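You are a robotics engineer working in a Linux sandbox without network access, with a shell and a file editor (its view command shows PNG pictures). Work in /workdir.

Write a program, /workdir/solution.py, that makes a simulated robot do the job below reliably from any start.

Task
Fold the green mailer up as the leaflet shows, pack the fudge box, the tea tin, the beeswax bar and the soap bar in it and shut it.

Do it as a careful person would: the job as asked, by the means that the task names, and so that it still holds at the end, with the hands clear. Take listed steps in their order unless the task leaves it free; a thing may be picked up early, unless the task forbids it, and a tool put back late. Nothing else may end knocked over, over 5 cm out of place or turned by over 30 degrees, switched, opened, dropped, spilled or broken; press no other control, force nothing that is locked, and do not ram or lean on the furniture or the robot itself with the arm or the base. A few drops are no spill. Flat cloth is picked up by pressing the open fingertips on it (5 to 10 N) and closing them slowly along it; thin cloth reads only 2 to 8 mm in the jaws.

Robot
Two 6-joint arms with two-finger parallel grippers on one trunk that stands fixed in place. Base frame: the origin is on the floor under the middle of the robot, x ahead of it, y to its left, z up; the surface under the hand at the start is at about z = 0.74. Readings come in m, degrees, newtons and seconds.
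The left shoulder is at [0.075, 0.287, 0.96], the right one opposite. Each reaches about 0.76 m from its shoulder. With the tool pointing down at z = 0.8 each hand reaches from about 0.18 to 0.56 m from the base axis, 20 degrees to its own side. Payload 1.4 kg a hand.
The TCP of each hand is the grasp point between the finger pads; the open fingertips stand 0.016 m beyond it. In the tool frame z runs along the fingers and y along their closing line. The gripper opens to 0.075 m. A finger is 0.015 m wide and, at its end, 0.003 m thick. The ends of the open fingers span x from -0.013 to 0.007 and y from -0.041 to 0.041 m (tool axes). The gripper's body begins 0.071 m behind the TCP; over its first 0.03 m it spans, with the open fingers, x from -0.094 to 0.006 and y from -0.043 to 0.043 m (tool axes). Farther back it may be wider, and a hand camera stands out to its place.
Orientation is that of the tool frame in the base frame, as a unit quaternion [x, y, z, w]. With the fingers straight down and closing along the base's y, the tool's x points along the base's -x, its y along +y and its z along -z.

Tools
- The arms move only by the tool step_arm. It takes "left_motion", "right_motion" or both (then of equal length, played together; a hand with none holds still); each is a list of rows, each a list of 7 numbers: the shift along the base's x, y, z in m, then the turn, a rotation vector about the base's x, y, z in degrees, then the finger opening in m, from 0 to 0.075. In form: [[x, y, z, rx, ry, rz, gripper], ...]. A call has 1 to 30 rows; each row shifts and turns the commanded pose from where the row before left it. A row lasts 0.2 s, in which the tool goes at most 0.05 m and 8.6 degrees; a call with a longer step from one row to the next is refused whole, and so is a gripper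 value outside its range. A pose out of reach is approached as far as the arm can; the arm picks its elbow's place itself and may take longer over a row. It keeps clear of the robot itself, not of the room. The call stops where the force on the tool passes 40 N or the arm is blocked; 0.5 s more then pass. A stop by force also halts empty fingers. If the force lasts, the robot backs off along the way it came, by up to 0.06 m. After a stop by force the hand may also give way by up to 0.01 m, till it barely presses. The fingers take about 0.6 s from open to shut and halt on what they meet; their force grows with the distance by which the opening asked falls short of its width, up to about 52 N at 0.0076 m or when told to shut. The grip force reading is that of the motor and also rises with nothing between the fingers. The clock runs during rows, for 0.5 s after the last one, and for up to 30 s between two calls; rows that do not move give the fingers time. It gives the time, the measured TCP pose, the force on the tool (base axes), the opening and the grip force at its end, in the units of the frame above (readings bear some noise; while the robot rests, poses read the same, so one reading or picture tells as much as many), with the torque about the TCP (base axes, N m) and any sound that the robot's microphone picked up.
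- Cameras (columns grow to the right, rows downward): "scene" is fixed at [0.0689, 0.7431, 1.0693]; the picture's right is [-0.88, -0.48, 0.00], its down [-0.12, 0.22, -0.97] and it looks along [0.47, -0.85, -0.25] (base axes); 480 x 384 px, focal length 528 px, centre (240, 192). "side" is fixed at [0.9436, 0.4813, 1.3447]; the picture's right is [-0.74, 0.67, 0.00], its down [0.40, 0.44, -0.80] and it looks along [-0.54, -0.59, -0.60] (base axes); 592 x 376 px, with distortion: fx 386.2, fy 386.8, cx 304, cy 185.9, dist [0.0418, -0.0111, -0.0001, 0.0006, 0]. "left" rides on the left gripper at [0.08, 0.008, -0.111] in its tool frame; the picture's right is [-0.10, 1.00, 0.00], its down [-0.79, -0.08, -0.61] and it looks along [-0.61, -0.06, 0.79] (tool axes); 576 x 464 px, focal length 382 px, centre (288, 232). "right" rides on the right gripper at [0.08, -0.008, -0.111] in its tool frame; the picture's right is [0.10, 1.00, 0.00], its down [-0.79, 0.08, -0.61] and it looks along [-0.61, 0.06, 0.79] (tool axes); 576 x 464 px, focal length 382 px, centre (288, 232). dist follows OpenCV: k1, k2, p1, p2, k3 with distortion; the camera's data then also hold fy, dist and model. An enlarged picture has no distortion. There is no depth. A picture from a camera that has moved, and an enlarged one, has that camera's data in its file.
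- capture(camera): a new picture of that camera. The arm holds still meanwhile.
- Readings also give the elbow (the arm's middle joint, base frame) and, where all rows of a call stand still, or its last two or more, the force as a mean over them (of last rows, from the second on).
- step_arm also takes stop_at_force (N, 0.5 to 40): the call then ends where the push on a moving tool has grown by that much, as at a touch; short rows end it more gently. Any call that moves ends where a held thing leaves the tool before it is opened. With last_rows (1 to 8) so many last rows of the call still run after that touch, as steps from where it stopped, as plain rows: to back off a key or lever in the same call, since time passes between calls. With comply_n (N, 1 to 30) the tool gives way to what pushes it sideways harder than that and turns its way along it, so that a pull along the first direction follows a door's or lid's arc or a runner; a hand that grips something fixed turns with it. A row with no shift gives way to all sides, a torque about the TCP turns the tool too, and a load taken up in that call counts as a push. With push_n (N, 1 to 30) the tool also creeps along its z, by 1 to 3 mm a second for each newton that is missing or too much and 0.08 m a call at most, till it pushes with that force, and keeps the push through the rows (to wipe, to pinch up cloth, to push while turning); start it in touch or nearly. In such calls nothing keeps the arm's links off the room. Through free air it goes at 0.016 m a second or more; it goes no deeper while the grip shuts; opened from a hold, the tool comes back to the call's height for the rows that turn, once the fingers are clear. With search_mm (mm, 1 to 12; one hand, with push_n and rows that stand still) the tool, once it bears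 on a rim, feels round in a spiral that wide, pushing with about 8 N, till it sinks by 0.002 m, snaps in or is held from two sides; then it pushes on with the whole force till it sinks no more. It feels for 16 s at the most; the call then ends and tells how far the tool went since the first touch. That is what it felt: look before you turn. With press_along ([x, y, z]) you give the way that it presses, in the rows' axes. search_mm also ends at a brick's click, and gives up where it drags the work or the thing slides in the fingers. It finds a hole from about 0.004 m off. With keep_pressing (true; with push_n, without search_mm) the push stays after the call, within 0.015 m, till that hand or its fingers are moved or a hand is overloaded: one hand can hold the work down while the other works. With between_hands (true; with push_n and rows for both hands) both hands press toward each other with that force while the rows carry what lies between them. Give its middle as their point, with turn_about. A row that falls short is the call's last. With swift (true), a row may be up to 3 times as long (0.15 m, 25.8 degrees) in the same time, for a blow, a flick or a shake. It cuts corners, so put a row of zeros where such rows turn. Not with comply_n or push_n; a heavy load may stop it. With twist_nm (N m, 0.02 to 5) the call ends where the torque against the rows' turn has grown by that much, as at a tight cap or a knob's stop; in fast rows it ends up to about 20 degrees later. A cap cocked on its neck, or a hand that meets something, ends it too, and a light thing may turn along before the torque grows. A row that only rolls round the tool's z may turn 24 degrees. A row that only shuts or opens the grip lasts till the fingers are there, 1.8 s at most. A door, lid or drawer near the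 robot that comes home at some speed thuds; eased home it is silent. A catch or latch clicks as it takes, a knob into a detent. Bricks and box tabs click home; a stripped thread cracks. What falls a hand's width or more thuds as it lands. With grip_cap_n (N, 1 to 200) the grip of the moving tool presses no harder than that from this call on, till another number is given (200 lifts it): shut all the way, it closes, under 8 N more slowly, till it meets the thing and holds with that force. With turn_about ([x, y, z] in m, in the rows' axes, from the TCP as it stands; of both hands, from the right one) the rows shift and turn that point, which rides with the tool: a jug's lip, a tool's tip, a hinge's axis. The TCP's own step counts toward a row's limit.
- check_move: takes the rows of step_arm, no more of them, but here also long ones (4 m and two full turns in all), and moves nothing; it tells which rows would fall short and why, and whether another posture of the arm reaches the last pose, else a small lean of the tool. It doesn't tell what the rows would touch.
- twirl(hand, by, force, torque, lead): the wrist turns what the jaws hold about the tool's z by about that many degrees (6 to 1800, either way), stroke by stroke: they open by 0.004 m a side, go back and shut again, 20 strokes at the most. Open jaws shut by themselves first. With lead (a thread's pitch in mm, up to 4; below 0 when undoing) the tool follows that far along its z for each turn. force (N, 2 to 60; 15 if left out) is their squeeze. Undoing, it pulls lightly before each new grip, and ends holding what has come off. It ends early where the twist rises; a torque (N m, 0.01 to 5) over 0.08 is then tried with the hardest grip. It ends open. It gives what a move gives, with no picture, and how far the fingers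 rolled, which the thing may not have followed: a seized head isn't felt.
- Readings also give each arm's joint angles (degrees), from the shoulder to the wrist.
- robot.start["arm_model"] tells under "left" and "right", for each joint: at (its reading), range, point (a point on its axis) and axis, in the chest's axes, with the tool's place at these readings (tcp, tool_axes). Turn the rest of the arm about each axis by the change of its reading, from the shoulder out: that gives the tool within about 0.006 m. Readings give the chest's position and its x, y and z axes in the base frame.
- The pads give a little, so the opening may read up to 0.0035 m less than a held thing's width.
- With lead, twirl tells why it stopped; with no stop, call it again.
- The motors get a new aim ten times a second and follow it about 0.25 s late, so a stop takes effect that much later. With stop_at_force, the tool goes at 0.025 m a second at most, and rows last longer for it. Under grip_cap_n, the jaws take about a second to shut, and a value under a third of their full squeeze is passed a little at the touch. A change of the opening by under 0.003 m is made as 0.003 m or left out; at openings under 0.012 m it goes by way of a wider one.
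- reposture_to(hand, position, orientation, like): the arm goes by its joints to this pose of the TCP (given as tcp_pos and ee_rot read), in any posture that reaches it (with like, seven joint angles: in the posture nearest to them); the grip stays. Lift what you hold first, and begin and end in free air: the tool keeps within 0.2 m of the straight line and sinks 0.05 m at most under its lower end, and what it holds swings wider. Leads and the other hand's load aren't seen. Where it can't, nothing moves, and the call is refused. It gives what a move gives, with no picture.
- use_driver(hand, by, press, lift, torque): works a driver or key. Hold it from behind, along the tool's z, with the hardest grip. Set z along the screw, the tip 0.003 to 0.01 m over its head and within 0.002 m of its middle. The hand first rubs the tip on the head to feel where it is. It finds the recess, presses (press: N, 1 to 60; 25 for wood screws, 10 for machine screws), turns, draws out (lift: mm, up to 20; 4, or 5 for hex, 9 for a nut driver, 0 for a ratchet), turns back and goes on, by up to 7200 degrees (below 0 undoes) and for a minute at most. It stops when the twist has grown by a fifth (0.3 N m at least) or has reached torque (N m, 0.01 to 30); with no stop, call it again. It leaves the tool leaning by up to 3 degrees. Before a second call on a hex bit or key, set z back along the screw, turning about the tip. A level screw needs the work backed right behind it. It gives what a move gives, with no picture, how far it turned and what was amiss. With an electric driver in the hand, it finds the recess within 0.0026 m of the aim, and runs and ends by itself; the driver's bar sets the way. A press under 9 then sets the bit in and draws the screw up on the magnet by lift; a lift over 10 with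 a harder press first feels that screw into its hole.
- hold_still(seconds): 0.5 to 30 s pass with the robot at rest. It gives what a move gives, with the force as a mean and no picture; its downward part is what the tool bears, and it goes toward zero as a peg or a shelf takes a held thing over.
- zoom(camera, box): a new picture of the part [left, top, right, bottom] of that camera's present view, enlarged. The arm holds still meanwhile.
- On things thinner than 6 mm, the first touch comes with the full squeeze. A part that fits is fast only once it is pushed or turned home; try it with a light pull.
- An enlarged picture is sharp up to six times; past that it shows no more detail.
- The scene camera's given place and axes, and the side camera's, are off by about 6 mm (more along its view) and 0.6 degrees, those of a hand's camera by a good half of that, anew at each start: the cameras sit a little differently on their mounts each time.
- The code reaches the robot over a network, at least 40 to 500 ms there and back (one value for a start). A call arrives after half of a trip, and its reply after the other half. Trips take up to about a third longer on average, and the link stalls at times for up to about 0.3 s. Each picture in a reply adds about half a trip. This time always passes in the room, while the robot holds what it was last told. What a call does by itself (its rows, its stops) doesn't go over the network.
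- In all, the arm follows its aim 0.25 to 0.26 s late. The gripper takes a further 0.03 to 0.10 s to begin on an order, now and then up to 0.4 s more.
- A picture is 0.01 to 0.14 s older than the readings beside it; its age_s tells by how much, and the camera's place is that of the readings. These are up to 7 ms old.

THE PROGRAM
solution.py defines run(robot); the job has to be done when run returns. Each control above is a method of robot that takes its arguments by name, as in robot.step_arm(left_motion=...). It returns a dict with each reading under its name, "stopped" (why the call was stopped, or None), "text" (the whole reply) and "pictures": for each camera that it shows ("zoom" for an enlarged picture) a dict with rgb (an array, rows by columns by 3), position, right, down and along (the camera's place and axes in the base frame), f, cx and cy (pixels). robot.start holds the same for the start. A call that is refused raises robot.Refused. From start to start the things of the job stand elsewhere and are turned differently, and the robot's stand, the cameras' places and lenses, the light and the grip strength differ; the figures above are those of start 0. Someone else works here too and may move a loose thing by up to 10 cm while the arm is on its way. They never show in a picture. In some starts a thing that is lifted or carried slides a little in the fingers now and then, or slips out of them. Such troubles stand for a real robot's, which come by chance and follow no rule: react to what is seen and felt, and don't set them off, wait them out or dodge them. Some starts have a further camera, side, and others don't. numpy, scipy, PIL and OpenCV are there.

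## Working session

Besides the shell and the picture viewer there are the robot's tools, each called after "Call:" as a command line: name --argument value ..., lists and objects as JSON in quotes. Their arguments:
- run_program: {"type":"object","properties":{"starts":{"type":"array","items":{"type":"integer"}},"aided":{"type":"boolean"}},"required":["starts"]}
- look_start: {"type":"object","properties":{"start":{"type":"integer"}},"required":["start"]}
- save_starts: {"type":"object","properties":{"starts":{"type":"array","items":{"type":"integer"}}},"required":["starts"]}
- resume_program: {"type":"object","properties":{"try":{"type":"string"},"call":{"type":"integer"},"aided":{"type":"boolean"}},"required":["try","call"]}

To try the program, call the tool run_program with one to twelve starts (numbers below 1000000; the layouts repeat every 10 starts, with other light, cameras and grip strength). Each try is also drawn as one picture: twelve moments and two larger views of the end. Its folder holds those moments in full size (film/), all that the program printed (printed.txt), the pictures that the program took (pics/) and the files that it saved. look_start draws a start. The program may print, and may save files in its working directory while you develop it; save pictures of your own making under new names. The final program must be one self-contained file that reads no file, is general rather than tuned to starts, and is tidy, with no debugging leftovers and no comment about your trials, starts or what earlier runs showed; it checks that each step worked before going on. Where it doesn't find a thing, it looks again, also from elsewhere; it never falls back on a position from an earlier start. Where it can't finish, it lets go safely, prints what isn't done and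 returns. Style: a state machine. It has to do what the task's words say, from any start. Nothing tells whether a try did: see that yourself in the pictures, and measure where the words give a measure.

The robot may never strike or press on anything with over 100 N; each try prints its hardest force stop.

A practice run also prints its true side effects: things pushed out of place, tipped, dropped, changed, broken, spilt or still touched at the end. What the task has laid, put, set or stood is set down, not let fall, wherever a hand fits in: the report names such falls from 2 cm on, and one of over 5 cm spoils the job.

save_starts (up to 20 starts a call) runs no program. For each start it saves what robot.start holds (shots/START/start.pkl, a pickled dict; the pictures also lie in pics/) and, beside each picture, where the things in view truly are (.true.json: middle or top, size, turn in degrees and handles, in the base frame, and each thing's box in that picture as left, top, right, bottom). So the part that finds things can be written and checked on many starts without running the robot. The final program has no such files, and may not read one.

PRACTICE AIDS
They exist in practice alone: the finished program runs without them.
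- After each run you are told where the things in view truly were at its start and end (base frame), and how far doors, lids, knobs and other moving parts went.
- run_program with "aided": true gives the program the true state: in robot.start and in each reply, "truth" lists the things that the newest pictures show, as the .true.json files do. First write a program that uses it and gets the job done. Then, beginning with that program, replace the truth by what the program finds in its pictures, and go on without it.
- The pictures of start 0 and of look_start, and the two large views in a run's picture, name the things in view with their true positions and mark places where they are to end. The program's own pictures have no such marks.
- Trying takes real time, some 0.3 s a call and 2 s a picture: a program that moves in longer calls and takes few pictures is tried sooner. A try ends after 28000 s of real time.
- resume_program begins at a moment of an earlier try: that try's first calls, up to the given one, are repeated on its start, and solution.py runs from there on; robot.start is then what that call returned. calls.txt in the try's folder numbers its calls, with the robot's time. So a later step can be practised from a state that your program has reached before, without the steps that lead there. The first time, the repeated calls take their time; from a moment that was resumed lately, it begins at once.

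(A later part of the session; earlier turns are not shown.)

```bash
cd /workdir; ./lv 094_start45 325 361 210; echo; ./lv 093_start31 380 395 200
```

```text
 [325] .release l [-72.9 -63.3 107.6] m[1 2 2] r0 g30.4 F6 | 388 -1 741 -89.0 LfE=81 front=84 Router=38 LbE=78 RfE=79 RbE=76
 [326] .stand_back travel lr | 388 -1 741 -89.0 LfE=81 RfE=79 Router=38 LbE=78
 see 388 8 -89 t0 err [0 9] 0 sh 0.56 front=84 back=62 LfE=80 LbE=78 RfE=79 RbE=76 Router=39
 [329] .pinch travel l | 388 -1 741 -89.0 LbE=78 LfE=81 back=62 front=84
 [330] .pinch l [-120.6 37.9 102.2] m[0 1 1] r0 g39.9 F2 | 388 -1 741 -89.0 LbE=78 LfE=81 back=62 front=84
 [331] .pinch l [-114.5 46.1 57.8] m[0 1 1] r0 g39.9 F2 | 388 -1 741 -89.0 LbE=78 LfE=81 back=62 front=84
 [332] .pinch l [-114.5 46. 57.6] m[0 1 1] r0 g1.9 F2 | 388 -1 742 -89.0 LbE=78 LfE=81 back=62 front=84
 [333] .hold_back_wall l [-103. 21.9 43.5] m[2 3 5] r1 g1.9 P[0 1 -14] F12 | 389 -2 742 -89.0 LbE=90 LfE=81 back=92 front=84
 [334] .roll_side travel r | 389 -2 742 -88.0 LbE=90 LfE=81 back=92 front=84
 [335] .roll_side r [204.5 -8.5 55.1] m[1 -1 1] r0 g0.0 F2 | 389 -2 742 -88.0 LbE=90 LfE=81 Router=35 RfE=77
 [336] .begin_roll r [100.9 -5.4 91. ] m[2 3 6] r1 g44.8 P[-4 1 -4] F6 | 389 -2 741 -88.0 Rinner=23 LbE=90 Rtop=16 LfE=81 Router=90 RfE=90 RbE=90 Rwing=-5
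 [337] .roll_side l [-103.9 24.5 45.1] m[1 3 3] r1 g1.9 P[1 1 -6] F11 | 389 -2 741 -89.0 Rinner=22 LbE=90 Rtop=16 LfE=81 Router=90 RfE=91 RbE=90
 [338] stopped in row 13 (right hand): the held thing left the tool (reset) [0.0, 0.1, 0.7] [0.5, 0.1, 0.2]
 [339] .end_roll r [98.4 -2. 17.5] m[-1 6 7] r1 g32.3 P[0 1 -4] F3 | 388 -1 742 -89.0 Router=89 Rinner=106 LbE=91 RfE=89 Rtop=56 RbE=90 LfE=81
 [340] .end_roll r [104.7 -2.2 17.1] m[-1 6 5] r1 g8.4 F5 | 389 -1 741 -89.0 Router=90 Rinner=120 LbE=91 RfE=90 Rtop=59 RbE=90 LfE=81
 [341] .end_roll r [104.8 -2.2 17.1] m[-1 6 5] r1 g8.7 F5 | 389 -1 741 -89.0 Router=90 Rinner=120 LbE=91 RfE=90 Rtop=60 RbE=90 LfE=81
 [342] .end_roll r [104.9 -2.3 13.7] m[-1 6 2] r1 g9.1 F3 | 389 -1 742 -89.0 Router=90 Rinner=119 LbE=91 RfE=90 Rtop=61 RbE=90 LfE=81
 [343] .end_roll r [104.6 -2.6 13.7] m[-1 5 2] r1 g8.4 F4 | 389 -1 742 -89.0 Router=90 Rinner=119 LbE=91 RfE=90 Rtop=61 RbE=90 LfE=81
 [344] .end_roll r [105.4 -2. 13.5] m[0 6 2] r1 g30.4 F1 | 389 -1 742 -89.0 Router=90 Rinner=113 LbE=91 RfE=90 Rtop=56 RbE=90 LfE=81
 [345] .end_roll r [103.4 -3.4 20.5] m[-3 5 2] r1 g30.4 F4 | 389 -1 742 -89.0 Router=90 Rinner=112 RfE=90 LbE=91 Rtop=54 RbE=90 LfE=81
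 [346] .end_roll r [104.7 -3.9 20.5] m[-1 4 2] r1 g8.4 F2 | 390 -1 742 -89.0 Router=90 Rinner=122 RfE=90 LbE=91 Rtop=58 RbE=90 LfE=81
 [347] .end_roll r [105.6 -3.5 20.5] m[0 5 2] r1 g8.7 F1 | 390 -1 742 -89.0 Router=90 Rinner=121 RfE=90 LbE=91 Rtop=59 RbE=90 LfE=81
 [348] .end_roll r [106.4 -4.9 14.8] m[0 3 -4] r1 g8.7 F2 | 389 -2 743 -89.0 t1 Router=90 Rinner=118 RfE=90 LbE=91 Rtop=61 RbE=90 LfE=81
 [349] .end_roll r [107.3 -4.8 15.2] m[1 3 -4] r1 g8.4 F2 | 389 -2 744 -89.0 t1 Router=90 Rinner=118 RfE=90 LbE=91 Rtop=61 RbE=90 LfE=81
 [350] .end_roll r [105.1 -5.1 16.9] m[-1 3 -2] r1 g30.4 F5 | 390 -3 743 -89.0 t1 Router=90 Rinner=114 RfE=90 LbE=91 Rtop=54 RbE=90 LfE=81
 [351] .end_roll r [105. -5. 17.1] m[-1 3 -2] r1 g30.4 F5 | 390 -3 742 -89.0 t1 Router=90 Rinner=114 RfE=90 LbE=91 Rtop=53 RbE=90 LfE=81
 [352] .end_roll r [106.1 -4.9 19.8] m[0 3 1] r1 g8.4 F2 | 391 -2 743 -89.0 t1 Router=90 Rinner=122 RfE=90 LbE=91 Rtop=57 RbE=90 LfE=81
 [353] .end_roll r [106.9 -4.4 19.8] m[1 4 1] r1 g8.7 F2 | 391 -2 743 -89.0 t1 Router=90 Rinner=121 RfE=90 LbE=91 Rtop=59 RbE=90 LfE=81
 [354] .end_roll r [104.2 -7.8 16. ] m[-2 0 -3] r1 g8.7 F1 | 390 -2 742 -89.0 Router=90 Rinner=119 RfE=90 LbE=91 Rtop=61 RbE=90 LfE=81
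 [355] .end_roll r [104.4 -7.7 16.4] m[-2 0 -2] r1 g8.4 F1 | 390 -2 742 -89.0 Router=90 Rinner=119 RfE=90 LbE=91 Rtop=61 RbE=90 LfE=81
 [356] .end_roll r [103.7 -7.5 17.2] m[-2 1 -1] r1 g30.4 F2 | 390 -2 742 -89.0 Router=90 Rinner=113 RfE=90 LbE=91 Rtop=54 RbE=90 LfE=81
 [357] .end_roll r [103.6 -7.4 17.4] m[-2 1 -1] r1 g30.4 F3 | 390 -2 742 -89.0 Router=90 Rinner=113 RfE=90 LbE=91 Rtop=54 RbE=90 LfE=81
 [358] .end_roll r [106.9 -39.3 88.9] m[1 -1 2] r1 g30.4 F3 | 387 0 742 -91.0 LbE=93 Rinner=72 LfE=80 RfE=82 Rtop=33 Router=52 RbE=86
 [359] .roll_side l [-111.8 26.6 44.5] m[3 4 3] r1 g1.9 P[0 -1 -6] F6 | 387 0 742 -91.0 LbE=80 Rinner=72 LfE=80 RfE=82 Rtop=33 Router=51 RbE=87
 [360] .release l [-112.6 25.2 43.2] m[2 2 1] r1 g1.9 F2 | 387 0 742 -91.0 LbE=80 Rinner=73 LfE=80 RfE=82 Rtop=33 Router=51 RbE=87
 [361] .release l [-111.6 24.7 43.4] m[3 2 1] r1 g30.0 F3 | 387 0 741 -91.0 LbE=78 Rinner=72 LfE=80 RfE=82 Rtop=33 Router=51 RbE=76

 [380] .begin_roll r [101.5 -5.7 86.2] m[3 2 1] r1 g44.8 P[-2 0 -2] F4 | 382 0 742 -86.0 Rinner=27 Rtop=18 LbE=87 LfE=81 RfE=90 Router=90 RbE=90 Rwing=-5
 [381] .roll_side l [-105. 22.1 42.5] m[0 0 0] r0 g2.0 P[0 0 -5] F8 | 382 1 741 -86.0 Rinner=27 Rtop=18 LbE=87 LfE=81 RfE=90 Router=90 RbE=90
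 [382] .end_roll r [99.9 -6.4 10.4] m[1 2 0] r1 g31.6 P[2 0 1] F3 | 380 1 741 -86.0 Rinner=73 Router=89 RfE=90 LbE=88 Rtop=89 LfE=81 RbE=90
 [383] .end_roll r [106.3 -9.1 10. ] m[1 -1 1] r1 g8.4 F6 | 380 3 742 -87.0 Router=90 Rinner=105 RfE=90 LbE=89 Rtop=75 LfE=81 RbE=90
 [384] .end_roll r [105.8 -9.4 10. ] m[0 -1 1] r1 g9.0 F4 | 380 3 742 -87.0 Router=90 Rinner=105 RfE=90 LbE=89 Rtop=75 LfE=81 RbE=90
 [385] .end_roll r [105.4 -9.2 7.1] m[0 -1 -2] r1 g9.2 F3 | 380 3 742 -87.0 Router=90 Rinner=100 RfE=90 LbE=89 Rtop=80 LfE=81 RbE=90
 [386] .end_roll r [106.8 -8.6 7.6] m[1 -1 -1] r1 g8.4 F3 | 380 3 742 -87.0 Router=90 Rinner=101 RfE=90 LbE=89 Rtop=80 LfE=81 RbE=90
 [387] .end_roll r [106.2 -9. 7.7] m[1 -1 -1] r1 g9.0 F3 | 380 3 742 -87.0 Router=90 Rinner=101 RfE=90 LbE=89 Rtop=80 LfE=81 RbE=90
 [388] .end_roll r [106.3 -9.1 7.4] m[1 -1 -1] r1 g9.0 F2 | 380 3 742 -87.0 Router=90 Rinner=101 RfE=90 LbE=89 Rtop=80 LfE=81 RbE=90
 [389] .end_roll r [106.2 -9.1 7.5] m[1 -1 -1] r1 g8.4 F5 | 380 3 742 -87.0 Router=90 Rinner=101 RfE=90 LbE=89 Rtop=80 LfE=81 RbE=90
 [390] .end_roll r [106.3 -9.1 7.5] m[1 -1 -1] r1 g9.0 F4 | 380 3 742 -87.0 Router=90 Rinner=101 RfE=90 LbE=89 Rtop=80 LfE=81 RbE=90
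 [391] .end_roll r [106.1 -9.1 7.5] m[0 -1 -1] r1 g9.0 F3 | 380 3 742 -87.0 Router=90 Rinner=101 RfE=90 LbE=89 Rtop=80 LfE=81 RbE=90
 [392] .end_roll r [107.7 -9.2 7.9] m[2 -1 -1] r1 g30.0 F3 | 380 3 742 -87.0 Router=90 Rinner=100 RfE=90 LbE=89 Rtop=79 LfE=81 RbE=90
 [393] .end_roll r [105.5 -38. 76.8] m[0 1 0] r0 g30.0 F3 | 380 3 742 -87.0 LbE=89 Rtop=79 RfE=90 LfE=81 Rinner=100 Router=90 RbE=90
 [394] .roll_side l [-114. 24. 42.6] m[1 1 0] r1 g2.0 P[0 -1 -5] F7 | 380 3 742 -87.0 LbE=78 Rtop=79 RfE=90 LfE=81 Rinner=100 Router=90 RbE=90
 [395] .release l [-115.5 21.8 41.5] m[-1 -1 -1] r0 g2.0 F3 | 380 3 742 -88.0 LbE=78 Rtop=79 RfE=90 LfE=81 Rinner=100 Router=90 RbE=90
```

```bash
cd /workdir/dev; sed -n '/^def fit/,/^def search_blank/p' d_vision.py; cat g_place.py
```

```text
def fit(views, mailer, place=(1e-6,) * 6, creases=None, scales=FINE):
    """Adjust the mailer and the views' cameras, each within its spread, till the edges agree.

    Returns the mailer, the share of edges explained in each view, and the information matrix.
    """
    first, frames, names = mailer, [v.frame for v in views], PATTERN.names
    own = 6 + len(names)
    spread = np.r_[place, np.radians([(creases or {}).get(n, 1e-4) for n in names]), *[v.spread for v in views]]
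    for scale in scales:
        information, shares = np.zeros((len(spread),) * 2), []
        pull = -np.r_[mailer.frame.minus(first.frame), np.radians([mailer.angles[n] - first.angles[n] for n in names]),
                      *[v.frame.minus(f) for v, f in zip(views, frames)]] / spread ** 2
        for i, view in enumerate(views):
            weight, miss, by_mailer, by_camera = edge_terms(view, mailer, scale)
            shares.append(weight.sum() / max(len(weight), 100))
            columns = np.r_[:own, own + 6 * i:own + 6 * i + 6]
            slopes = np.c_[by_mailer, by_camera]
            weighted = slopes.T * weight / (8 * scale ** 2)
            information[np.ix_(columns, columns)] += weighted @ slopes
            pull[columns] += weighted @ miss
        step = spread * np.linalg.solve(information * spread * spread[:, None] + np.eye(len(spread)), pull * spread)
        mailer = Mailer(mailer.frame.nudged(step[:6]),
                        {n: min(mailer.angles[n] + d, 93 if n == "lid" else 180) for n, d in zip(names, np.degrees(step[6:own]))})
        for view, nudge in zip(views, step[own:].reshape(-1, 6)):
            view.frame = view.frame.nudged(nudge)
    return mailer, shares, information


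def rivals(mailer, name):
    """Other likely angles for a crease in doubt; a side flap is flat, raised, sprung back from a roll, or locked."""
    if name.endswith("outer"):
        creases = [name.replace("outer", part) for part in ("outer", "top", "inner")]
        return [dict(zip(creases, angles)) for angles in ((0, 0, 0), (38, 3, 3), (52, 42, 60), (90, 80, 100))]
    return [{name: mailer.angles[name] + step} for step in (-50, -25, 25)]


# A fit with the share of edges that it explains; its merit is less where the views show wood in place of card.
Sighting = namedtuple("Sighting", "merit share mailer")


def best_of(*sightings):
    return max(sightings, key=lambda sighting: sighting.merit)


def refit(views, mailer, doubts=(), rocking=False):
    """Fit the mailer anew, trying several angles for the creases in doubt."""
    frames = [view.frame for view in views]
    place = (0.015, 0.015, 0.01, 0.1, 0.02, 0.1) if rocking else (0.015, 0.015, 0.0005, 0.003, 0.003, 0.1)
    creases = {name: 15 if name in doubts else 4 for name in PATTERN.names[1:]}

    def attempt(guess):
        for view, frame in zip(views, frames):
            view.frame = frame
        found, shares, _ = fit(views, guess, place, creases, COARSE)
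        on_wood = [np.prod(view.sample(np.uint8(view.wood), found.hem()[None]), axis=0).mean() for view in views]
        return Sighting(np.mean(shares) - 2 * np.mean(on_wood), np.mean(shares), found)

    guesses = [mailer.rocked(0), mailer.rocked(mailer.angles["back"])] if rocking else [mailer]
    best = best_of(*map(attempt, guesses))
    for name in doubts:
        best = best_of(best, *[attempt(best.mailer.bent(angles)) for angles in rivals(mailer, name)])
    return attempt(best.mailer)


CELL = 0.005


def table_grid(cell):
    """Points of the table's plane in front of the robot; rows run along y."""
    x, y = np.meshgrid(np.arange(-0.1, 1.0, cell), np.arange(-0.75, 0.75, cell))
    return np.stack([x, y, np.full_like(x, TABLE + CARD)], -1)


def search_blank(views):


# ---------------------------------------------------------------- shoving the blank into place
# Points of the table's plane are complex numbers here, and so are turns.

CENTROID, GYRATION = 0.0666j, 0.18
# Places on the blank's right half where a finger can push (mm), and the way each edge faces (degrees).
PUSH_SPOTS = [(35, -129.5, -90), (85, -129.5, -90), (135, -125, -87), (166.5, -98, 0), (210, -62.5, -87), (238.5, 0, 0),
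              (210, 62.5, 87), (166.5, 98, 0), (143, 174, -29), (150.3, 210, 0), (130, 241.2, 70.5), (92, 283, 0),
              (15, 315.8, 90), (55, 315.8, 90)]


def flat(point):
    return point[..., 0] + 1j * point[..., 1]


def upright(point, height):
    return vec(point.real, point.imag, height)


class Shover:
    """Plans pushes on the flat blank's edges. Each push turns the blank about a fixed centre."""

    def __init__(self, rig):
        self.rig = rig
        rows = []
        for x, y, facing in PUSH_SPOTS + [(-x, y, 180 - facing) for x, y, facing in PUSH_SPOTS]:
            spot, inward = (x + 1j * y) * MM, -np.exp(1j * np.radians(facing))
            for slant in (-12, 0, 12):
                force = inward * np.exp(1j * np.radians(slant))
                rate = ((spot - CENTROID).conjugate() * force).imag / GYRATION ** 2 + 1e-6
                pivot = CENTROID + 1j * force / rate
                for length in (0.014, 0.02, 0.03, 0.045, 0.07, 0.1, 0.14):
                    rows.append((spot, inward, pivot, np.sign(rate) * length / abs(spot - pivot)))
        self.spot, self.inward, self.pivot, angle = np.array(rows).T
        self.angle = angle.real
        self.hull = flat(cv2.convexHull(np.float32(PATTERN.edge))[:, 0])

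    def after(self, place, facing, share, pushes=slice(None)):
        """Where the blank lies, and how it is turned, after a share of the pushes."""
        spin = np.exp(1j * self.angle[pushes] * share)
        return place + facing * self.pivot[pushes] * (1 - spin), facing * spin

    def plan(self, frame, target, obstacles):
        """The first of the few pushes that bring the blank nearest to the target."""
        place, facing = np.array([flat(frame.origin)]), np.array([flat(frame.axes[:, 0])])
        extent = (place + facing * self.hull).real
        near, far = min(extent.min() - 0.003, 0.16), max(extent.max() + 0.003, target.origin[0] + 0.335)
        shoulders = np.array([flat(arm.points[0]) for arm in self.rig.arms.values()])
        first, best = None, (np.inf, None)
        for depth in range(5):
            allowed = np.abs(self.angle) < 0.7
            for share in (0, 0.5, 1):
                places, facings = self.after(place[:, None], facing[:, None], share)
                finger = places + facings * self.spot
                reach = np.abs(finger[..., None] - shoulders).min(-1)
                extent = (places[..., None] + facings[..., None] * self.hull).real
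                allowed = allowed & (finger.real > target.origin[0] - 0.04) & (reach < 0.53) & (extent.min(-1) > near)
                allowed &= (extent.max(-1) < far) & (places.real > min(target.origin[0] - 0.02, frame.origin[0] - 0.003))
            cost = (np.abs(places - flat(target.origin)) + 0.25 * np.abs(np.angle(facings / flat(target.axes[:, 0]))))
            for obstacle in obstacles:
                local = (obstacle - places) / facings
                cost += 0.1 * np.clip(1 - PATTERN.distance(np.stack([local.real, local.imag], -1)) / 0.06, 0, 1)
            cost = np.where(allowed, cost, np.inf).ravel()
            order = np.argsort(cost)[:min(3000, allowed.sum())]
            cells = np.c_[places.real.ravel()[order] / 0.012, places.imag.ravel()[order] / 0.012, np.angle(facings.ravel()[order]) / 0.08]
            order = order[np.sort(np.unique(cells.round(), axis=0, return_index=True)[1])[:60]]
            if not len(order):
                break
            first = order if first is None else first[order // len(self.angle)]
            place, facing = places.ravel()[order], facings.ravel()[order]
            best = min(best, (cost[order[0]] + 0.008 * depth, first[0]))
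        if best[1] is None:
            raise Trouble("no edge of the blank can be reached")
        return best[1]

    def shove(self, frame, push):
        """Carry out a push; returns the arm and where the blank should now lie."""
        rig, poses = self.rig, [self.after(flat(frame.origin), flat(frame.axes[:, 0]), share, push) for share in np.linspace(0, 1, 5)]
        place, facing = poses[2]
        middle = upright(place + facing * self.spot[push], TABLE)
        arm = min(rig.arms.values(), key=lambda arm: np.linalg.norm(arm.points[0] - middle))
        along = 1j * self.inward[push]
        along *= np.sign((facing * along / flat(middle - arm.points[0])).real)

        def finger(pose, back, height):
            point = upright(pose[0] + pose[1] * (self.spot[push] - back * self.inward[push]), TABLE + height)
            return arm.outreach(Frame(point, aim(np.angle(pose[1] * along, deg=True))))

        rig.move({arm: [Stop(finger(poses[0], 0.014, 0.08), SHUT), Stop(finger(poses[0], 0.014, 0.012))]}, 0.2)
        rig.settle(arm, within=0.002)
        rig.move({arm: Stop(finger(poses[0], 0.014, 0), force=-2 * Z)}, 0.03, rest=2)
        level = (arm.tip.origin - arm.goal.origin)[2].clip(-0.001, 0.008) - 0.001
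        rig.move({arm: [Stop(finger(pose, -0.001, level), force=-2 * Z) for pose in poses + poses[-1:]]
                  + [Stop(finger(poses[-1], 0.012, 0.01 + level))]}, 0.06, rest=0)
        rig.move({arm: Stop(finger(poses[-1], 0.012, 0.08))}, 0.2, rest=0)
        return arm, Frame(upright(poses[-1][0], TABLE), turn(Z, np.angle(poses[-1][1], deg=True)))
```

```bash
cd /workdir; ./lw 095_start46 280 312 200; echo; ./lw 095_start47 215 240 200
```

```text
 [281] .lift_front r [60.9 -98.5 10. ] m[-1 1 8] r0 g74.7 F7 | 402 4 742 -87.0 
 [282] .lift_front r [61. -97.2 2.9] m[-1 1 1] r1 g74.7 P[0 0 -2] F5 | 402 4 742 -87.0 
 [283] .lift_front r [58.9 -92.2 3.4] m[-3 0 0] r1 g75.0 P[-2 8 -15] F18 | 402 5 742 -87.0 
 [284] .lift_front r [59.5 -49.5 116.7] m[-2 3 2] r1 g75.0 P[-2 7 -4] F15 | 416 5 781 -87.0 t36
 [285] .lift_front r [62.3 -90.4 67.9] m[0 2 2] r0 g74.7 F4 | 404 4 751 -87.0 t9
 [286] .start_front r [64.2 -101.2 88.2] m[-1 4 5] r1 g74.7 F3 | 404 4 751 -87.0 t9
 see 396 0 -87 t9 err [-8 -4] 0 sh 0.82
 [289] .fold_front r [65.5 -103.3 25.1] m[1 2 0] r1 g74.7 F3 | 404 4 751 -87.0 t9
 [292] .fold_front r [68.7 -97.4 17.5] m[4 -17 -10] r4 g25.5 F6 | 405 3 745 -86.0 t3
 [293] .fold_front r [65.4 -80.7 36.5] m[0 0 9] r2 g3.0 P[-7 9 -21] F26 | 405 3 741 -86.0
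 [294] .fold_front r [66. 29.4 162.2] m[1 3 3] r2 g2.7 P[-1 3 -2] F10 | 444 6 803 -86.0 t67
 [295] .fold_front r [66.3 -54.7 107.8] m[1 -1 -3] r1 g2.7 P[1 -1 0] F6 | 413 5 775 -86.0 t30
 [296] .let_go l [-43.6 111.2 79.1] m[1 0 2] r0 g0.0 F3 | 412 5 775 -87.0 t30
 [297] .fold_front l [-271.6 -52.6 240.7] m[1 -1 6] r1 g74.4 F3 | 412 4 775 -87.0 t30
 [298] stopped in row 6 (right hand): the force on the tool passed its limit at 40 N (reset) [0.1, -0.3, -0.6] [-0.7, 0.0, -0.1]
!! start front: the arm stopped short: stopped in row 6 (right hand): the
== start_front @298
 [299] .back_off r [68.7 -95.9 37.1] m[1 -1 -1] r0 g29.7 F2 | 404 2 746 -86.0 t4
 [300] .back_off r [93.3 -115.2 76.3] m[-2 -3 0] r1 g29.7 F4 | 404 2 742 -86.0
 [301] .back_off r [95.5 -116.1 156. ] m[0 -4 0] r1 g29.7 F3 | 404 2 742 -86.0
 [302] .stand_back travel lr | 404 2 742 -86.0 
 see 397 -1 -86 t0 err [-7 -3] -0 sh 0.78
 [308] .hold travel l | 404 2 742 -86.0
 [309] JUMP green mailer 28 0 hold
 [309] .hold l [-45.4 107.8 17.4] m[0 -1 1] r0 g0.0 F3 | 410 3 769 -86.0 t24
 [310] .hold l [-48.1 103.3 4.9] m[-3 -6 -2] r1 g0.0 P[0 1 -2] F5 | 410 3 769 -86.0 t24
 [311] .hold l [-44.4 103.9 1.9] m[0 -7 -5] r2 g0.0 P[-1 0 -18] F20 | 410 3 769 -86.0 t24
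 [312] .start_front r [65.3 -105.5 83.1] m[0 0 0] r0 g74.4 F2 | 410 3 768 -86.0 t24
 see 402 -1 -86 t24 err [-8 -4] -0 sh 0.61

 [215] .hold l [-46.1 107.7 7.7] m[-1 -1 1] r1 g0.0 P[1 1 -3] F6 | 381 -3 742 -92.0 
 [216] .hold l [-44.6 107. 8.4] m[1 -2 2] r0 g0.0 P[1 0 -21] F23 | 381 -3 742 -92.0 
 [217] .start_front r [67.6 -106.7 80.1] m[3 -1 -3] r0 g74.9 F1 | 381 -3 742 -92.0 
 see 386 1 -92 t0 err [5 4] 0 sh 0.85 
 [220] .lift_front r [63.9 -100.2 15.5] m[2 -1 -1] r0 g74.9 F1 | 381 -3 742 -92.0 
 [222] .lift_front r [64.6 -101.1 10.6] m[3 -2 8] r1 g74.5 F10 | 381 -3 742 -92.0 
 [223] .lift_front r [64.3 -99. 3.6] m[2 -1 1] r0 g74.9 P[0 0 -3] F5 | 381 -3 742 -92.0 
 [224] .lift_front r [64. -95.9 3.8] m[2 -4 0] r2 g74.9 P[-2 9 -15] F17 | 381 -3 742 -92.0 
 [225] .lift_front r [64.9 -54. 115.4] m[3 -2 0] r1 g74.9 P[-3 8 -3] F11 | 395 -5 781 -91.0 t36
 [226] .lift_front r [59.9 -91.8 67.1] m[-2 1 1] r0 g74.9 F6 | 383 -4 752 -91.0 t9
 [227] .start_front r [64.4 -103.6 86.8] m[-1 2 4] r1 g74.9 F4 | 383 -4 752 -91.0 t9
 see 388 0 -91 t9 err [5 4] -0 sh 0.86
 [230] .fold_front r [65.8 -106.3 24.3] m[1 -1 -1] r1 g74.9 F3 | 383 -4 752 -91.0 t9
 [231] stopped in row 5 (right hand): the held thing left the tool (reset) [3.8, -1.7, 0.7] [0.0, 0.2, 0.3]
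 [232] .fold_front r [71.6 -99.2 15.8] m[7 -19 -12] r4 g24.6 F7 | 386 -7 743 -90.0 t2
 [233] stopped in row 2 (right hand): the force on the tool passed its limit at 40 N (reset) [6.4, -1.9, 0.8] [-4.4, -2.8, 9.0]
!! start front: the arm stopped short: stopped in row 2 (right hand): the
== start_front @233
 [234] .back_off l [-44.3 116.9 7.2] m[-2 3 0] r1 g30.0 F2 ; r [72.6 -96.7 14.9] m[11 -11 -18] r4 g30.0 F2 | 387 -1 745 -89.0 t3
 [235] .back_off l [-76.3 104.9 42.5] m[-5 -9 -6] r2 g30.0 F5 | 386 -1 743 -89.0 t2
 [236] .back_off l [-79.7 104.6 121.4] m[-9 -9 -7] r3 g30.0 F5 | 386 -1 743 -89.0 t2
 [237] .back_off r [96.1 -115.9 56.4] m[6 -12 -13] r4 g30.0 F4 | 386 -1 743 -89.0 t1
 [238] .back_off r [100.3 -116.1 137.1] m[10 -12 -12] r4 g30.0 F4 | 386 -1 743 -89.0 t1
```

```bash
cd /workdir/runs; for f in 09[345]*/log.txt; do if grep -q "fold_front" $f; then echo "# $f"; grep -E "\.(fold_front)|^!! start front|passed its limit" $f | grep -v "fold_front l" | head -7 | sed -E 's/ (LfE|LbE|RfE|RbE|lid|tuck|Lwing|Rwing|Rinner|Linner|Ltop|Rtop|Router|Louter)=[0-9()-]*//g; s/  */ /g; s/.fold_front r//; s/\| [0-9]* [-0-9]* [0-9]* [-0-9.]*//' | cut -c1-110; fi; done
```

```text
# 093_start31/log.txt
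 [241]  [ 64.9 -107.4 23.5] m[ 0 -2 -1] r0 g75.0 F3  t12 back=11
 [244]  [ 65.3 -82.7 26.1] m[ 0 -2 -2] r2 g24.8 F2  t10 back=10 front=25
 [245]  [ 64.4 -72. 31.3] m[-1 9 3] r2 g2.8 P[ 2 -4 -1] F4  t7 back=7 front=52
 [246]  [ 63.3 22.6 144.6] m[-2 10 -3] r3 g2.4 P[1 2 0] F7  t70 back=70 front=34
 [247]  [ 63.7 -45.2 98.4] m[-1 10 0] r2 g2.4 P[ 2 -4 3] F11  t37 back=36 front=36
 [250]  [ 70.7 -90.8 18.7] m[ 6 -10 -9] r3 g2.8 P[ 1 1 -3] F5  front=64 back=27
 [251]  [ 73. -73.7 16.5] m[ 8 -26 -8] r7 g2.4 P[ 1 6 -13] F14  front=136 back=26
# 093_start33/log.txt
 [185]  [ 65.1 -105.9 25.3] m[0 0 0] r0 g74.8 F3  t11 back=11
 [186]  [ 66.7 -86.5 24.4] m[ 2 -6 -4] r2 g25.5 F5  t7 back=7 front=26
 [187]  [ 63.6 -74.5 30.8] m[-1 6 3] r2 g2.2 P[ 1 -3 -2] F6  t2 back=2 front=58
 [188]  [ 63.6 18.9 146.1] m[-1 6 -1] r2 g2.2 P[ 0 2 -1] F8  t65 back=65 front=40
 [189]  [ 64.5 -47.5 100.5] m[-1 8 2] r1 g2.2 P[ 0 -2 -1] F10  t34 back=34 front=41
 [192]  [ 66.5 -85.6 27.1] m[ 1 -5 -1] r2 g2.2 P[ -3 5 -12] F15  front=64 back=24
 [193]  [ 66.2 -59. 22.7] m[ 1 -12 -2] r4 g2.2 P[ 2 3 -15] F14  front=134 back=24
# 094_start40/log.txt
 [118] stopped in row 3 (left hand): the force on the tool passed its limit at 40 N (reset) [3.3, -1.1, -0.4] 
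 [219]  [ 66.8 -105. 22.6] m[ 2 0 -2] r0 g75.0 F2  t9 back=9
 [221]  [ 71.8 -95.4 18.6] m[ 7 -15 -9] r4 g26.0 F6  t3 back=3 front=20
 [222]  [ 67.4 -79.9 35.5] m[2 1 8] r3 g2.8 P[ -8 10 -23] F27  front=58
 [223]  [ 65.3 8.1 148.1] m[ 0 -5 1] r1 g2.6 P[ 0 3 -1] F8  t55 back=54 front=52
 [224]  [ 64.7 -57.5 96.2] m[ 0 -2 -2] r1 g2.6 P[ 0 -1 -1] F6  t24 back=24 front=51
 [227]  [ 56.6 -73.7 38.2] m[-8 7 10] r3 g2.8 P[ -2 2 -10] F16  front=59 back=20
# 094_start42/log.txt
 [292]  [ 64.5 -106.4 24.7] m[-1 -1 0] r0 g74.7 F2  t9 back=9
 [293]  [ 70. -95.9 18.8] m[ 5 -15 -9] r3 g26.6 F6  t4 back=4 front=18
 [294]  [ 67.1 -82. 33.7] m[ 2 -1 6] r2 g4.8 P[ -8 8 -21] F27  front=54
 [295]  [ 65.7 8. 147.8] m[ 1 -5 0] r1 g2.6 P[ 0 4 -1] F8  t55 back=54 front=53
 [296]  [ 66.3 -57. 97.6] m[ 1 -1 0] r1 g2.6 P[ 0 0 -3] F7  t25 back=25 front=50
 [299]  [ 58.7 -76.8 36.4] m[-6 4 8] r2 g2.6 P[ -2 3 -12] F16  front=60 back=19
 [300]  [ 58. -34.5 32.4] m[-7 13 8] r3 g2.6 P[ 0 -2 -19] F19  front=130 back=19
# 094_start43/log.txt
 [202]  [ 65.3 -106.1 24.1] m[ 0 -1 -1] r0 g74.9 F2  t8 back=8
 [203]  [ 68.9 -97.6 15.9] m[ 4 -17 -12] r4 g26.4 F6  t1 front=22
 [204]  [ 63.8 -81.6 36.2] m[-1 -1 8] r2 g4.6 P[ -6 9 -21] F27  front=55
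 [205]  [ 63.8 10.5 148.4] m[-1 -2 1] r1 g3.0 P[ 0 4 -2] F9  t55 back=55 front=53
 [206]  [ 65.1 -55.5 97.9] m[0 0 0] r1 g3.3 P[ 0 0 -2] F5  t26 back=25 front=50
 [209]  [ 59.9 -76.3 34.4] m[-5 4 7] r2 g3.6 P[ 0 2 -8] F16  front=59 back=20
 [210]  [ 62.4 -47.9 18. ] m[-3 0 -6] r2 g3.0 P[ 2 1 -14] F14  front=131 back=20
# 094_start45/log.txt
 [186]  [ 67.7 -105.8 24.1] m[ 3 0 -1] r0 g74.9 F4  t11 back=11
 [190]  [ 63.4 -87.4 26. ] m[-2 -7 -2] r2 g23.6 F7  t6 back=6 front=28
 [191]  [ 60.5 -76.3 31.3] m[-5 4 3] r2 g2.3 P[ 2 -3 -2] F5  t2 back=2 front=58
 [192]  [ 61.1 21.3 148. ] m[-4 8 0] r2 g2.3 P[ 0 2 -1] F8  t66 back=66 front=39
 [193]  [ 62.4 -49.7 98.6] m[-3 6 1] r1 g2.3 P[ 1 -2 0] F7  t33 back=32 front=42
 [196]  [ 67.5 -84.4 27.5] m[ 2 -4 0] r2 g2.3 P[ -3 5 -11] F14  front=64 back=24
 [197]  [ 67.6 -58.7 21.6] m[ 2 -11 -3] r4 g2.3 P[ 2 3 -15] F15  front=135 back=24
# 095_start46/log.txt
 [289]  [ 65.5 -103.3 25.1] m[1 2 0] r1 g74.7 F3  t9 back=8
 [292]  [ 68.7 -97.4 17.5] m[ 4 -17 -10] r4 g25.5 F6  t3 back=3 front=20
 [293]  [ 65.4 -80.7 36.5] m[0 0 9] r2 g3.0 P[ -7 9 -21] F26  front=59
 [294]  [ 66. 29.4 162.2] m[1 3 3] r2 g2.7 P[-1 3 -2] F10  t67 back=66 front=42
 [295]  [ 66.3 -54.7 107.8] m[ 1 -1 -3] r1 g2.7 P[ 1 -1 0] F6  t30 back=30 front=45
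 [298] stopped in row 6 (right hand): the force on the tool passed its limit at 40 N (reset) [0.1, -0.3, -0.6]
!! start front: the arm stopped short: stopped in row 6 (right hand): the
# 095_start47/log.txt
 [230]  [ 65.8 -106.3 24.3] m[ 1 -1 -1] r1 g74.9 F3  t9 back=9
 [232]  [ 71.6 -99.2 15.8] m[ 7 -19 -12] r4 g24.6 F7  t2 back=2 front=23
 [233] stopped in row 2 (right hand): the force on the tool passed its limit at 40 N (reset) [6.4, -1.9, 0.8] 
!! start front: the arm stopped short: stopped in row 2 (right hand): the
 [255]  [ 64.7 -106.6 22.1] m[ 0 -1 -3] r1 g74.9 F3  t6 back=6 front=23
 [257]  [ 67.4 -86. 24.3] m[ 2 -5 -4] r1 g25.4 F2  t8 back=8 front=29
 [258]  [ 64.3 -76.1 30.6] m[-1 4 3] r1 g2.0 P[ 1 -2 -4] F5  t5 back=6 front=55
# 095_start48/log.txt
 [142]  [ 65. -106.4 25. ] m[ 0 -1 0] r0 g74.6 F3  t8 back=8
 [143]  [ 70.6 -97.1 17.9] m[ 6 -17 -10] r4 g26.4 F6  t2 back=2 front=21
 [144]  [ 64.3 -82.2 37.5] m[-1 -2 9] r2 g3.6 P[-10 11 -24] F28  front=57
 [145]  [ 63.3 33.8 164.3] m[-2 6 3] r2 g2.9 P[ 0 3 -2] F9  t67 back=67 front=40
 [146]  [ 64.3 -52.2 112.8] m[-1 2 0] r1 g2.9 P[ 0 -1 -1] F9  t32 back=32 front=41
 [149]  [ 61.5 -88.5 38.2] m[-3 -4 2] r1 g2.9 P[ -2 3 -10] F12  front=61 back=24
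 [150]  [ 64. -42.6 30.9] m[-1 -1 0] r2 g2.9 P[ 1 0 -16] F15  front=134 back=24
# 095_start49/log.txt
 [290]  [ 64.8 -105.7 24.2] m[ 0 0 -1] r0 g75.0 F1  t9 back=9
 [292]  [ 70.1 -95.1 16.5] m[ 5 -14 -11] r3 g24.5 F3  t3 back=3 front=21
 [293]  [ 66.5 -83.5 32. ] m[ 1 -3 4] r1 g6.5 P[ -6 6 -18] F19  front=51
 [294]  [ 66. 26.4 159.7] m[1 0 3] r2 g2.7 P[-1 3 -2] F10  t64 back=63 front=45
 [295]  [ 67. -51.4 109. ] m[2 2 1] r1 g2.7 P[ 0 -1 -2] F7  t31 back=31 front=43
 [298]  [ 64.4 -81.4 37.4] m[-1 2 5] r1 g2.7 P[ -3 4 -13] F15  front=61 back=23
 [299]  [ 65. -36.3 33.6] m[0 8 5] r2 g2.7 P[ 0 -2 -18] F17  front=132 back=23
```

```bash
cd /workdir; ./lw 095_start47 560 590 200; cat dev/k_pack.py
```

```text
 [560] .pick l [-440.1 100.1 28.2] m[-1 -1 0] r0 g71.8 F4 | 383 -15 741 -90.0
 [563] .pick l [-441.8 108. 6.3] m[0 -3 -3] r1 g71.8 F4 | 383 -15 741 -90.0
 [564] .pick l [-442.8 110.6 6.8] m[-1 0 -2] r1 g49.5 F3 | 383 -15 741 -90.0
 [565] .pick l [-441.3 106.8 34.5] m[0 -4 -5] r1 g49.5 F4 | 383 -15 741 -90.0
 [567] .pack travel l | 383 -15 741 -90.0
 [568] .pack l [1.6 -21.8 88.8] m[0 -1 -3] r0 g49.5 F7 | 383 -15 741 -90.0
 [569] .put l [3. -22.5 34.7] m[1 -1 -1] r0 g49.5 F1 | 383 -15 741 -90.0
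 [572] .put l [0.3 -22.7 9.5] m[-2 -2 -2] r1 g49.5 P[0 0 -1] F4 | 383 -15 741 -90.0
 [573] .put l [-0.1 -9.7 10.3] m[-2 -1 -2] r1 g49.5 F5 | 383 -15 741 -90.0
 [574] .put l [-0. -9.6 10.4] m[-2 0 -2] r1 g56.6 F4 | 383 -15 741 -90.0
 [575] .put l [1.3 -15.7 94.5] m[-1 1 -2] r0 g56.6 F4 | 383 -15 741 -90.0
 put tea [379 -14] 0 e[8 2] 0 t0
== pack @575
 [576] right hand out of reach, approached as far as the arm can: row 5 (row 5: the arm would meet the other arm; short by 0.016 m and 2.0 degrees)
!! pack: the arm stopped short: out of reach
== pack @576
 [577] .back_off l [1.1 -15.8 94.9] m[-1 1 -1] r0 g64.7 F3 ; r [114.2 -49.6 141. ] m[0 0 -2] r0 g47.6 F1 | 383 -15 741 -90.0
 [578] left hand out of reach, approached as far as the arm can: row 1 (row 1: the arm would meet the other arm; short by 0.017 m and 0.0 degrees)
 [579] left hand out of reach, approached as far as the arm can: row 1 (row 1: the arm would meet the other arm; short by 0.027 m and 1.0 degrees)
 [580] right hand out of reach, approached as far as the arm can: row 1 (row 1: the arm would meet the other arm; short by 0.02 m and 1.0 degrees)
 [581] right hand out of reach, approached as far as the arm can: row 1 (row 1: the arm would meet the other arm; short by 0.027 m and 1.0 degrees)
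 [582] .stand_back travel lr | 383 -15 741 -90.0
 see 387 -12 -90 t0 err [4 3] 0 sh 0.50
 [589] .pinch travel r | 383 -15 741 -90.0
 [590] .pinch r [75.1 -64.6 80.2] m[1 2 0] r0 g39.8 F3 | 383 -15 741 -90.0


# ---------------------------------------------------------------- handling the goods

GOODS_GRIP = 10
GRIP_DEPTH = 0.009
# Where the left hand looks over the table from: x, y, heading and lean.
SCAN = [(0.31, 0.2, 0, 10), (0.42, 0.33, 0, 14), (0.33, 0.42, 65, 0), (0.31, 0.36, 0, -12), (0.33, 0.27, -70, 6)]


def touching(frame):
    """The frame of slanted shut fingertips whose lowest corner is level with `frame`."""
    return frame.shifted(np.abs(frame.axes[2, :2]) @ (0.006, 0.003) * Z)


class Packer:
    """The hands' work on the goods."""

    def __init__(self, rig):
        self.rig, self.goods, self.scans = rig, list_goods(), 0
        self.bare = self.holding = None
        self.hand = 1

    def scan(self, goods):
        """Look over the whole table, each time from a little elsewhere, for goods and for bare places."""
        rig, arms, views = self.rig, self.rig.arms.values(), []
        shift, self.scans = (0, 1, -1)[self.scans % 3], self.scans + 1
        for x, y, heading, lean in SCAN:
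            rig.travel({arm: Stop(Frame((x, arm.side * (y + 0.02 * shift), HIGH), aim(arm.side * (heading + 15 * shift), lean)), SHUT)
                        for arm in arms}, rest=3)
            views += [rig.look(arm) for arm in arms]
        self.bare = bare_table(views)
        for good in sorted(goods, key=lambda good: not good.solid):
            good.frame = good.sight(views, self.goods)
        for good in self.goods:
            if good.frame and not good.packed:
                self.bare |= self.distances(good.frame) < np.linalg.norm(good.size) / 2 + 0.012

    @staticmethod
    def distances(frame):
        return np.linalg.norm((table_grid(CELL) - frame.origin)[..., :2], axis=-1)

    def room(self, good):
        """For each cell of the table's grid, how far it is from anything but the table and this good."""
        free = self.bare.copy()
        for other in self.goods:
            if other is not good and other.frame:
                free &= self.distances(other.frame) > 0.045
        return cv2.distanceTransform(np.uint8(free), cv2.DIST_L2, 5) * CELL

    def arm_for(self, good):
        return self.rig.left if good.frame.origin[1] > 0 else self.rig.right

    def grips(self, good, leans, banks=(0,)):
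        """The grips that the arm can take, the best first: the good's frame (of its two ways round), lean and bank."""
        arm, options = self.arm_for(good), []
        for frame, lean, bank in product((good.frame, good.frame @ Frame(axes=turn(Z, 180))), leans, banks):
            tip = frame @ good.hold(lean, bank)
            comfort = min(arm.comfort(tip), arm.comfort(tip.shifted(0.05 * Z)), 8)
            if comfort > 3:
                options.append((0.03 * abs(lean - 15) + 0.3 * abs(bank) - comfort, (frame, lean, bank)))
        return [grip for _, grip in sorted(options, key=lambda option: option[0])]

    def can_pack(self, good):
        return bool(self.grips(good, [good.lean]))

    def is_parked(self, good):
        """Whether it lies clear of the folding, and so that it can be taken for packing."""
        return abs(good.frame.origin[1]) > 0.375 and self.can_pack(good)

    def parking_place(self, good, lean):
        """A free place at the side where a good that is held at `lean` can be put; None if there is none."""
        arm, grid, room = self.arm_for(good), table_grid(CELL)[::3, ::3], self.room(good)[::3, ::3]
        ahead, aside = grid[..., 0], grid[..., 1] * arm.side
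        merit = np.minimum(room, 0.075) - 0.15 * np.hypot(ahead - 0.36, 2 * (aside - 0.44))
        usable = (room > 0.045) & (aside > 0.385) & (aside < 0.53) & (ahead > 0.335) & (ahead < 0.6)
        for point, heading in product(grid[usable][np.argsort(-merit[usable])], (0, 20, -20)):
            frame = Frame(vec(*point[:2], TABLE), turn(Z, azimuth(point - arm.points[0]) + arm.side * heading))
            if arm.comfort(frame @ good.hold(lean)) > 5 and arm.comfort(frame @ good.hold(good.lean)) > 8:
                return frame
        return None

    def look_again(self, arm, good):
        """Find a good in the picture of a hand that is over it; tells whether it lies about where it was."""
        view, before = self.rig.look(arm), good.frame
        view.balance(before.origin)
        frame, clarity = good.locate(view, before, 0.02, 30)
        good.frame = frame if clarity > 0.4 * CLEARLY else good.sight([view], self.goods)
        if good.frame is None:
            raise Trouble(f"the {good.name} is not where it was")
        step = good.frame.minus(before)
        return np.linalg.norm(step[:3]) < 0.015 and abs(step[5]) < 0.25

    def hover(self, arm, good, spot):
        """Bring a hand near a spot on a good and look; it rises again if the good is no longer there."""
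        near = withdrawn(spot, 0.05)
        self.rig.travel({arm: raised(near, 0.04)})
        self.rig.move({arm: near}, 0.15, rest=3)
        if self.look_again(arm, good):
            return True
        self.rig.move({arm: raised(near, 0.04)}, rest=0)
        return False

    def pick(self, good, grip):
        """Take a good off the table; tells whether that could be done from where it lies now."""
        rig, arm, opening = self.rig, self.arm_for(good), min(good.size[1] + 0.022, OPEN)
        good.frame, lean, bank = grip
        spot = Stop(good.frame @ good.hold(lean, bank), OPEN)
        if not self.hover(arm, good, spot):
            return False
        spot = Stop(good.frame @ good.hold(lean, bank), opening)
        rig.move({arm: withdrawn(spot, 0.022)}, 0.1, rest=2)
        rig.settle(arm, within=0.0015)
        rig.move({arm: spot}, 0.06, rest=2)
        if arm.tip.origin[2] > spot.frame.origin[2] + 0.005:
            raise Trouble(f"a finger has landed on the {good.name}")
        rig.move({arm: Stop(spot.frame, SHUT)}, rest=6, grip_cap_n=GOODS_GRIP)
        self.holding = good, arm, good.hold(lean).shifted((good.frame.inverse() @ arm.tip.origin) * X)
        self.check_grip()
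        rig.move({arm: raised(Stop(spot.frame), 0.03)}, 0.08)
        self.check_grip()
        return True

    def check_grip(self):
        good, arm, _ = self.holding
        if abs(arm.gap - good.size[1]) > 0.006:
            raise Trouble(f"the {good.name} is not in the fingers")

    def put(self, frame, slide=0.0):
        good, arm, hold = self.holding
        rig, spot = self.rig, Stop(frame @ hold)
        rig.move({arm: raised(spot, 0.024)}, 0.12, rest=2)
        rig.settle(arm, within=0.0015)
        self.check_grip()
        rig.move({arm: [spot, Stop(spot.frame, None, -1.5 * Z)]}, 0.06, rest=2)
        if np.any(slide):
            frame, spot = frame.shifted(slide), Stop(spot.frame.shifted(slide))
            rig.move({arm: spot}, 0.04, rest=2)
        free = Stop(spot.frame, good.size[1] + 0.007)
        rig.move({arm: free}, rest=4)
        good.frame, self.holding = frame, None
        rig.move({arm: [withdrawn(free, 0.016), raised(withdrawn(free, 0.016), 0.07)]}, 0.12, rest=0, grip_cap_n=200)

    def give_up_hold(self):
        """Set down a good that is still in the fingers; one that has left them has to be looked for."""
        if self.holding:
            good, arm, hold = self.holding
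            place, good.frame = good.frame, None
            if abs(arm.gap - good.size[1]) < 0.006:
                self.rig.move({arm: raised(Stop(arm.goal), max(TABLE + 0.1 - arm.goal.origin[2], 0))})
                self.rig.travel({arm: raised(Stop(place @ hold), 0.09)})
                self.rig.resume(arm, 0)
                self.put(place)
            self.holding = None

    def park(self, good):
        """Move a good out of the way, or else to where that can be done."""
        for grip in self.grips(good, range(-10, 45, 9), (0, -8, 8))[:8]:
            place = self.parking_place(good, grip[1])
            if place:
                if self.pick(good, grip):
                    _, arm, hold = self.holding
                    self.rig.travel({arm: raised(Stop(place @ hold), 0.035)})
                    self.put(place)
                return
        self.draw_in(good)

    def drag(self, arm, on_top, start, end, force):
        """From just above a good: press the shut fingertips on it and slide it; `on_top` gives their frame for a point."""
        pull = force * (unit((end - start) * (X + Y)) / 3 - Z)
        way = [Stop(on_top(point), SHUT, pull) for point in np.linspace(start, end, 5)]
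        self.rig.move({arm: [Stop(on_top(start), SHUT, -force * Z)] + way}, 0.06)
        last = Stop(on_top(end), SHUT)
        self.rig.move({arm: [last, raised(last, 0.01)]}, 0.1, rest=0)
        return last

    def draw_in(self, good):
        """Slide a good that cannot be gripped where it lies toward the arm's easy reach."""
        rig, arm, room, grid = self.rig, self.arm_for(good), self.room(good), table_grid(CELL)

        def on_top(point, heading):
            return touching(arm.outreach(Frame(vec(*point[:2], TABLE + good.size[2]), aim(heading))))

        heading = min(azimuth(good.frame.origin - arm.points[0]) + vec(0, 50, -50, 95, -95),
                      key=lambda heading: on_top(good.frame.origin, heading).axes[2, 2])
        if self.hover(arm, good, Stop(on_top(good.frame.origin, heading), SHUT)):
            start, reach = good.frame.origin, np.linalg.norm((grid - arm.points[0])[..., :2], axis=-1)
            merit = (np.minimum(room, 0.06) - 0.25 * self.distances(good.frame) - np.maximum(reach - 0.46, 0)
                     - np.maximum(0.36 - grid[..., 0], 0) - (self.distances(good.frame) < 0.03))
            end = vec(*grid.reshape(-1, 3)[np.argmax(merit), :2], TABLE)
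            rig.move({arm: Stop(on_top(start, heading).shifted(0.01 * Z))}, 0.1, rest=2)
            rig.settle(arm, within=0.003)
            last = self.drag(arm, partial(on_top, heading=heading), start, end, 6)
            rig.move({arm: withdrawn(last, 0.09)}, 0.1, rest=3)
            good.frame = good.frame.shifted(end - start)
            self.look_again(arm, good)

    def slot(self, mailer, good, banked=False):
        """Where a good is set down in the mailer; `banked` as it is held for that."""
        x, y, heading, bank = good.slot * vec(self.hand, 1, self.hand, self.hand * banked)
        lift = CARD + good.size[1] / 2 * np.sin(np.radians(abs(bank)))
        return mailer.rocked(0).frame @ Frame((x * MM, y * MM, lift), turn(Z, 90 + heading) @ turn(X, bank))

    def pack(self, good, mailer):
        """Carry a good over the side wall and lay it in its slot."""
        if not any(other.packed for other in self.goods):
            self.hand = -self.arm_for(good).side
        if self.pick(good, self.grips(good, [good.lean])[0]):
            rig, (_, arm, hold), slot = self.rig, self.holding, self.slot(mailer, good, banked=True)
            beside = Stop(Frame(mailer.frame @ vec(-arm.side * 0.2, -0.02, 0.04), slot.axes) @ hold)
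            rig.travel({arm: beside})
            self.check_grip()
            rig.move({arm: [raised(beside, 0.045), raised(Stop(slot @ hold), 0.08)]}, 0.12, rest=0)
            self.put(slot, good.slide * mailer.frame.axes[:, 1])
            good.packed = True

    def inspect(self, views, mailer):
        """Look into the open mailer for the goods that are not known to lie on the table."""
        plan = FloorPlan(views, mailer.frame)
        goods = [good for good in self.goods if good.frame and np.linalg.norm(good.frame.origin - mailer.frame.origin) < 0.1]
        goods += [good for good in self.goods if not good.frame]
        guesses = {good: good.frame for good in goods}
        for good in goods * 3:
            good.frame = plan.find(good, guesses[good], [other for other in goods if other is not good and other.frame])
        for good in goods:
            good.packed = good.frame is not None

    def berth(self, mailer, good):
        return self.slot(mailer, good).origin + good.slide * mailer.frame.axes[:, 1]

    def is_askew(self, good, mailer):
        """Whether a packed good lies where the lid's flaps or the next goods have to go."""
        x, y, _ = (mailer.frame.inverse() @ good.corners(good.frame)).T
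        crowding = np.linalg.norm(good.frame.origin - self.berth(mailer, good)) > 0.013 and not all(other.packed for other in self.goods)
        return np.abs(x).max() > 0.093 or y.min() < -0.053 or crowding

    def nudge(self, good, mailer):
        """Slide a packed good to where it belongs; the fingertips feel for its top."""
        rig, start = self.rig, good.frame.origin + good.size[2] * Z
        arm = rig.left if (mailer.frame.inverse() @ start)[0] < 0 else rig.right
        way, good.nudges = (self.berth(mailer, good) - good.frame.origin) * (X + Y), good.nudges + 1

        def on_top(point):
            return touching(Frame(point, turn(Z, mailer.frame.yaw) @ aim(90, 27)))

        over = Stop(on_top(mailer.frame @ vec(-arm.side * 0.06, -0.01, 0.1)), SHUT)
        rig.travel({arm: over})
        rig.move({arm: [Stop(on_top(start + height * Z)) for height in (0.06, 0.03)]}, 0.12, rest=2)
        rig.settle(arm, within=0.002)
        for height in np.arange(0.018, -0.007, -0.006):
            rig.move({arm: Stop(on_top(start + height * Z))}, 0.04, rest=2)
            short = (arm.tip.origin - arm.goal.origin)[2]
            if short > 0.004:
                break
        start = start + (height + short) * Z
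        last = self.drag(arm, on_top, start, start + way + 0.003 * unit(way), 4)
        rig.move({arm: [raised(last, 0.06), over]}, 0.15, rest=0)
```

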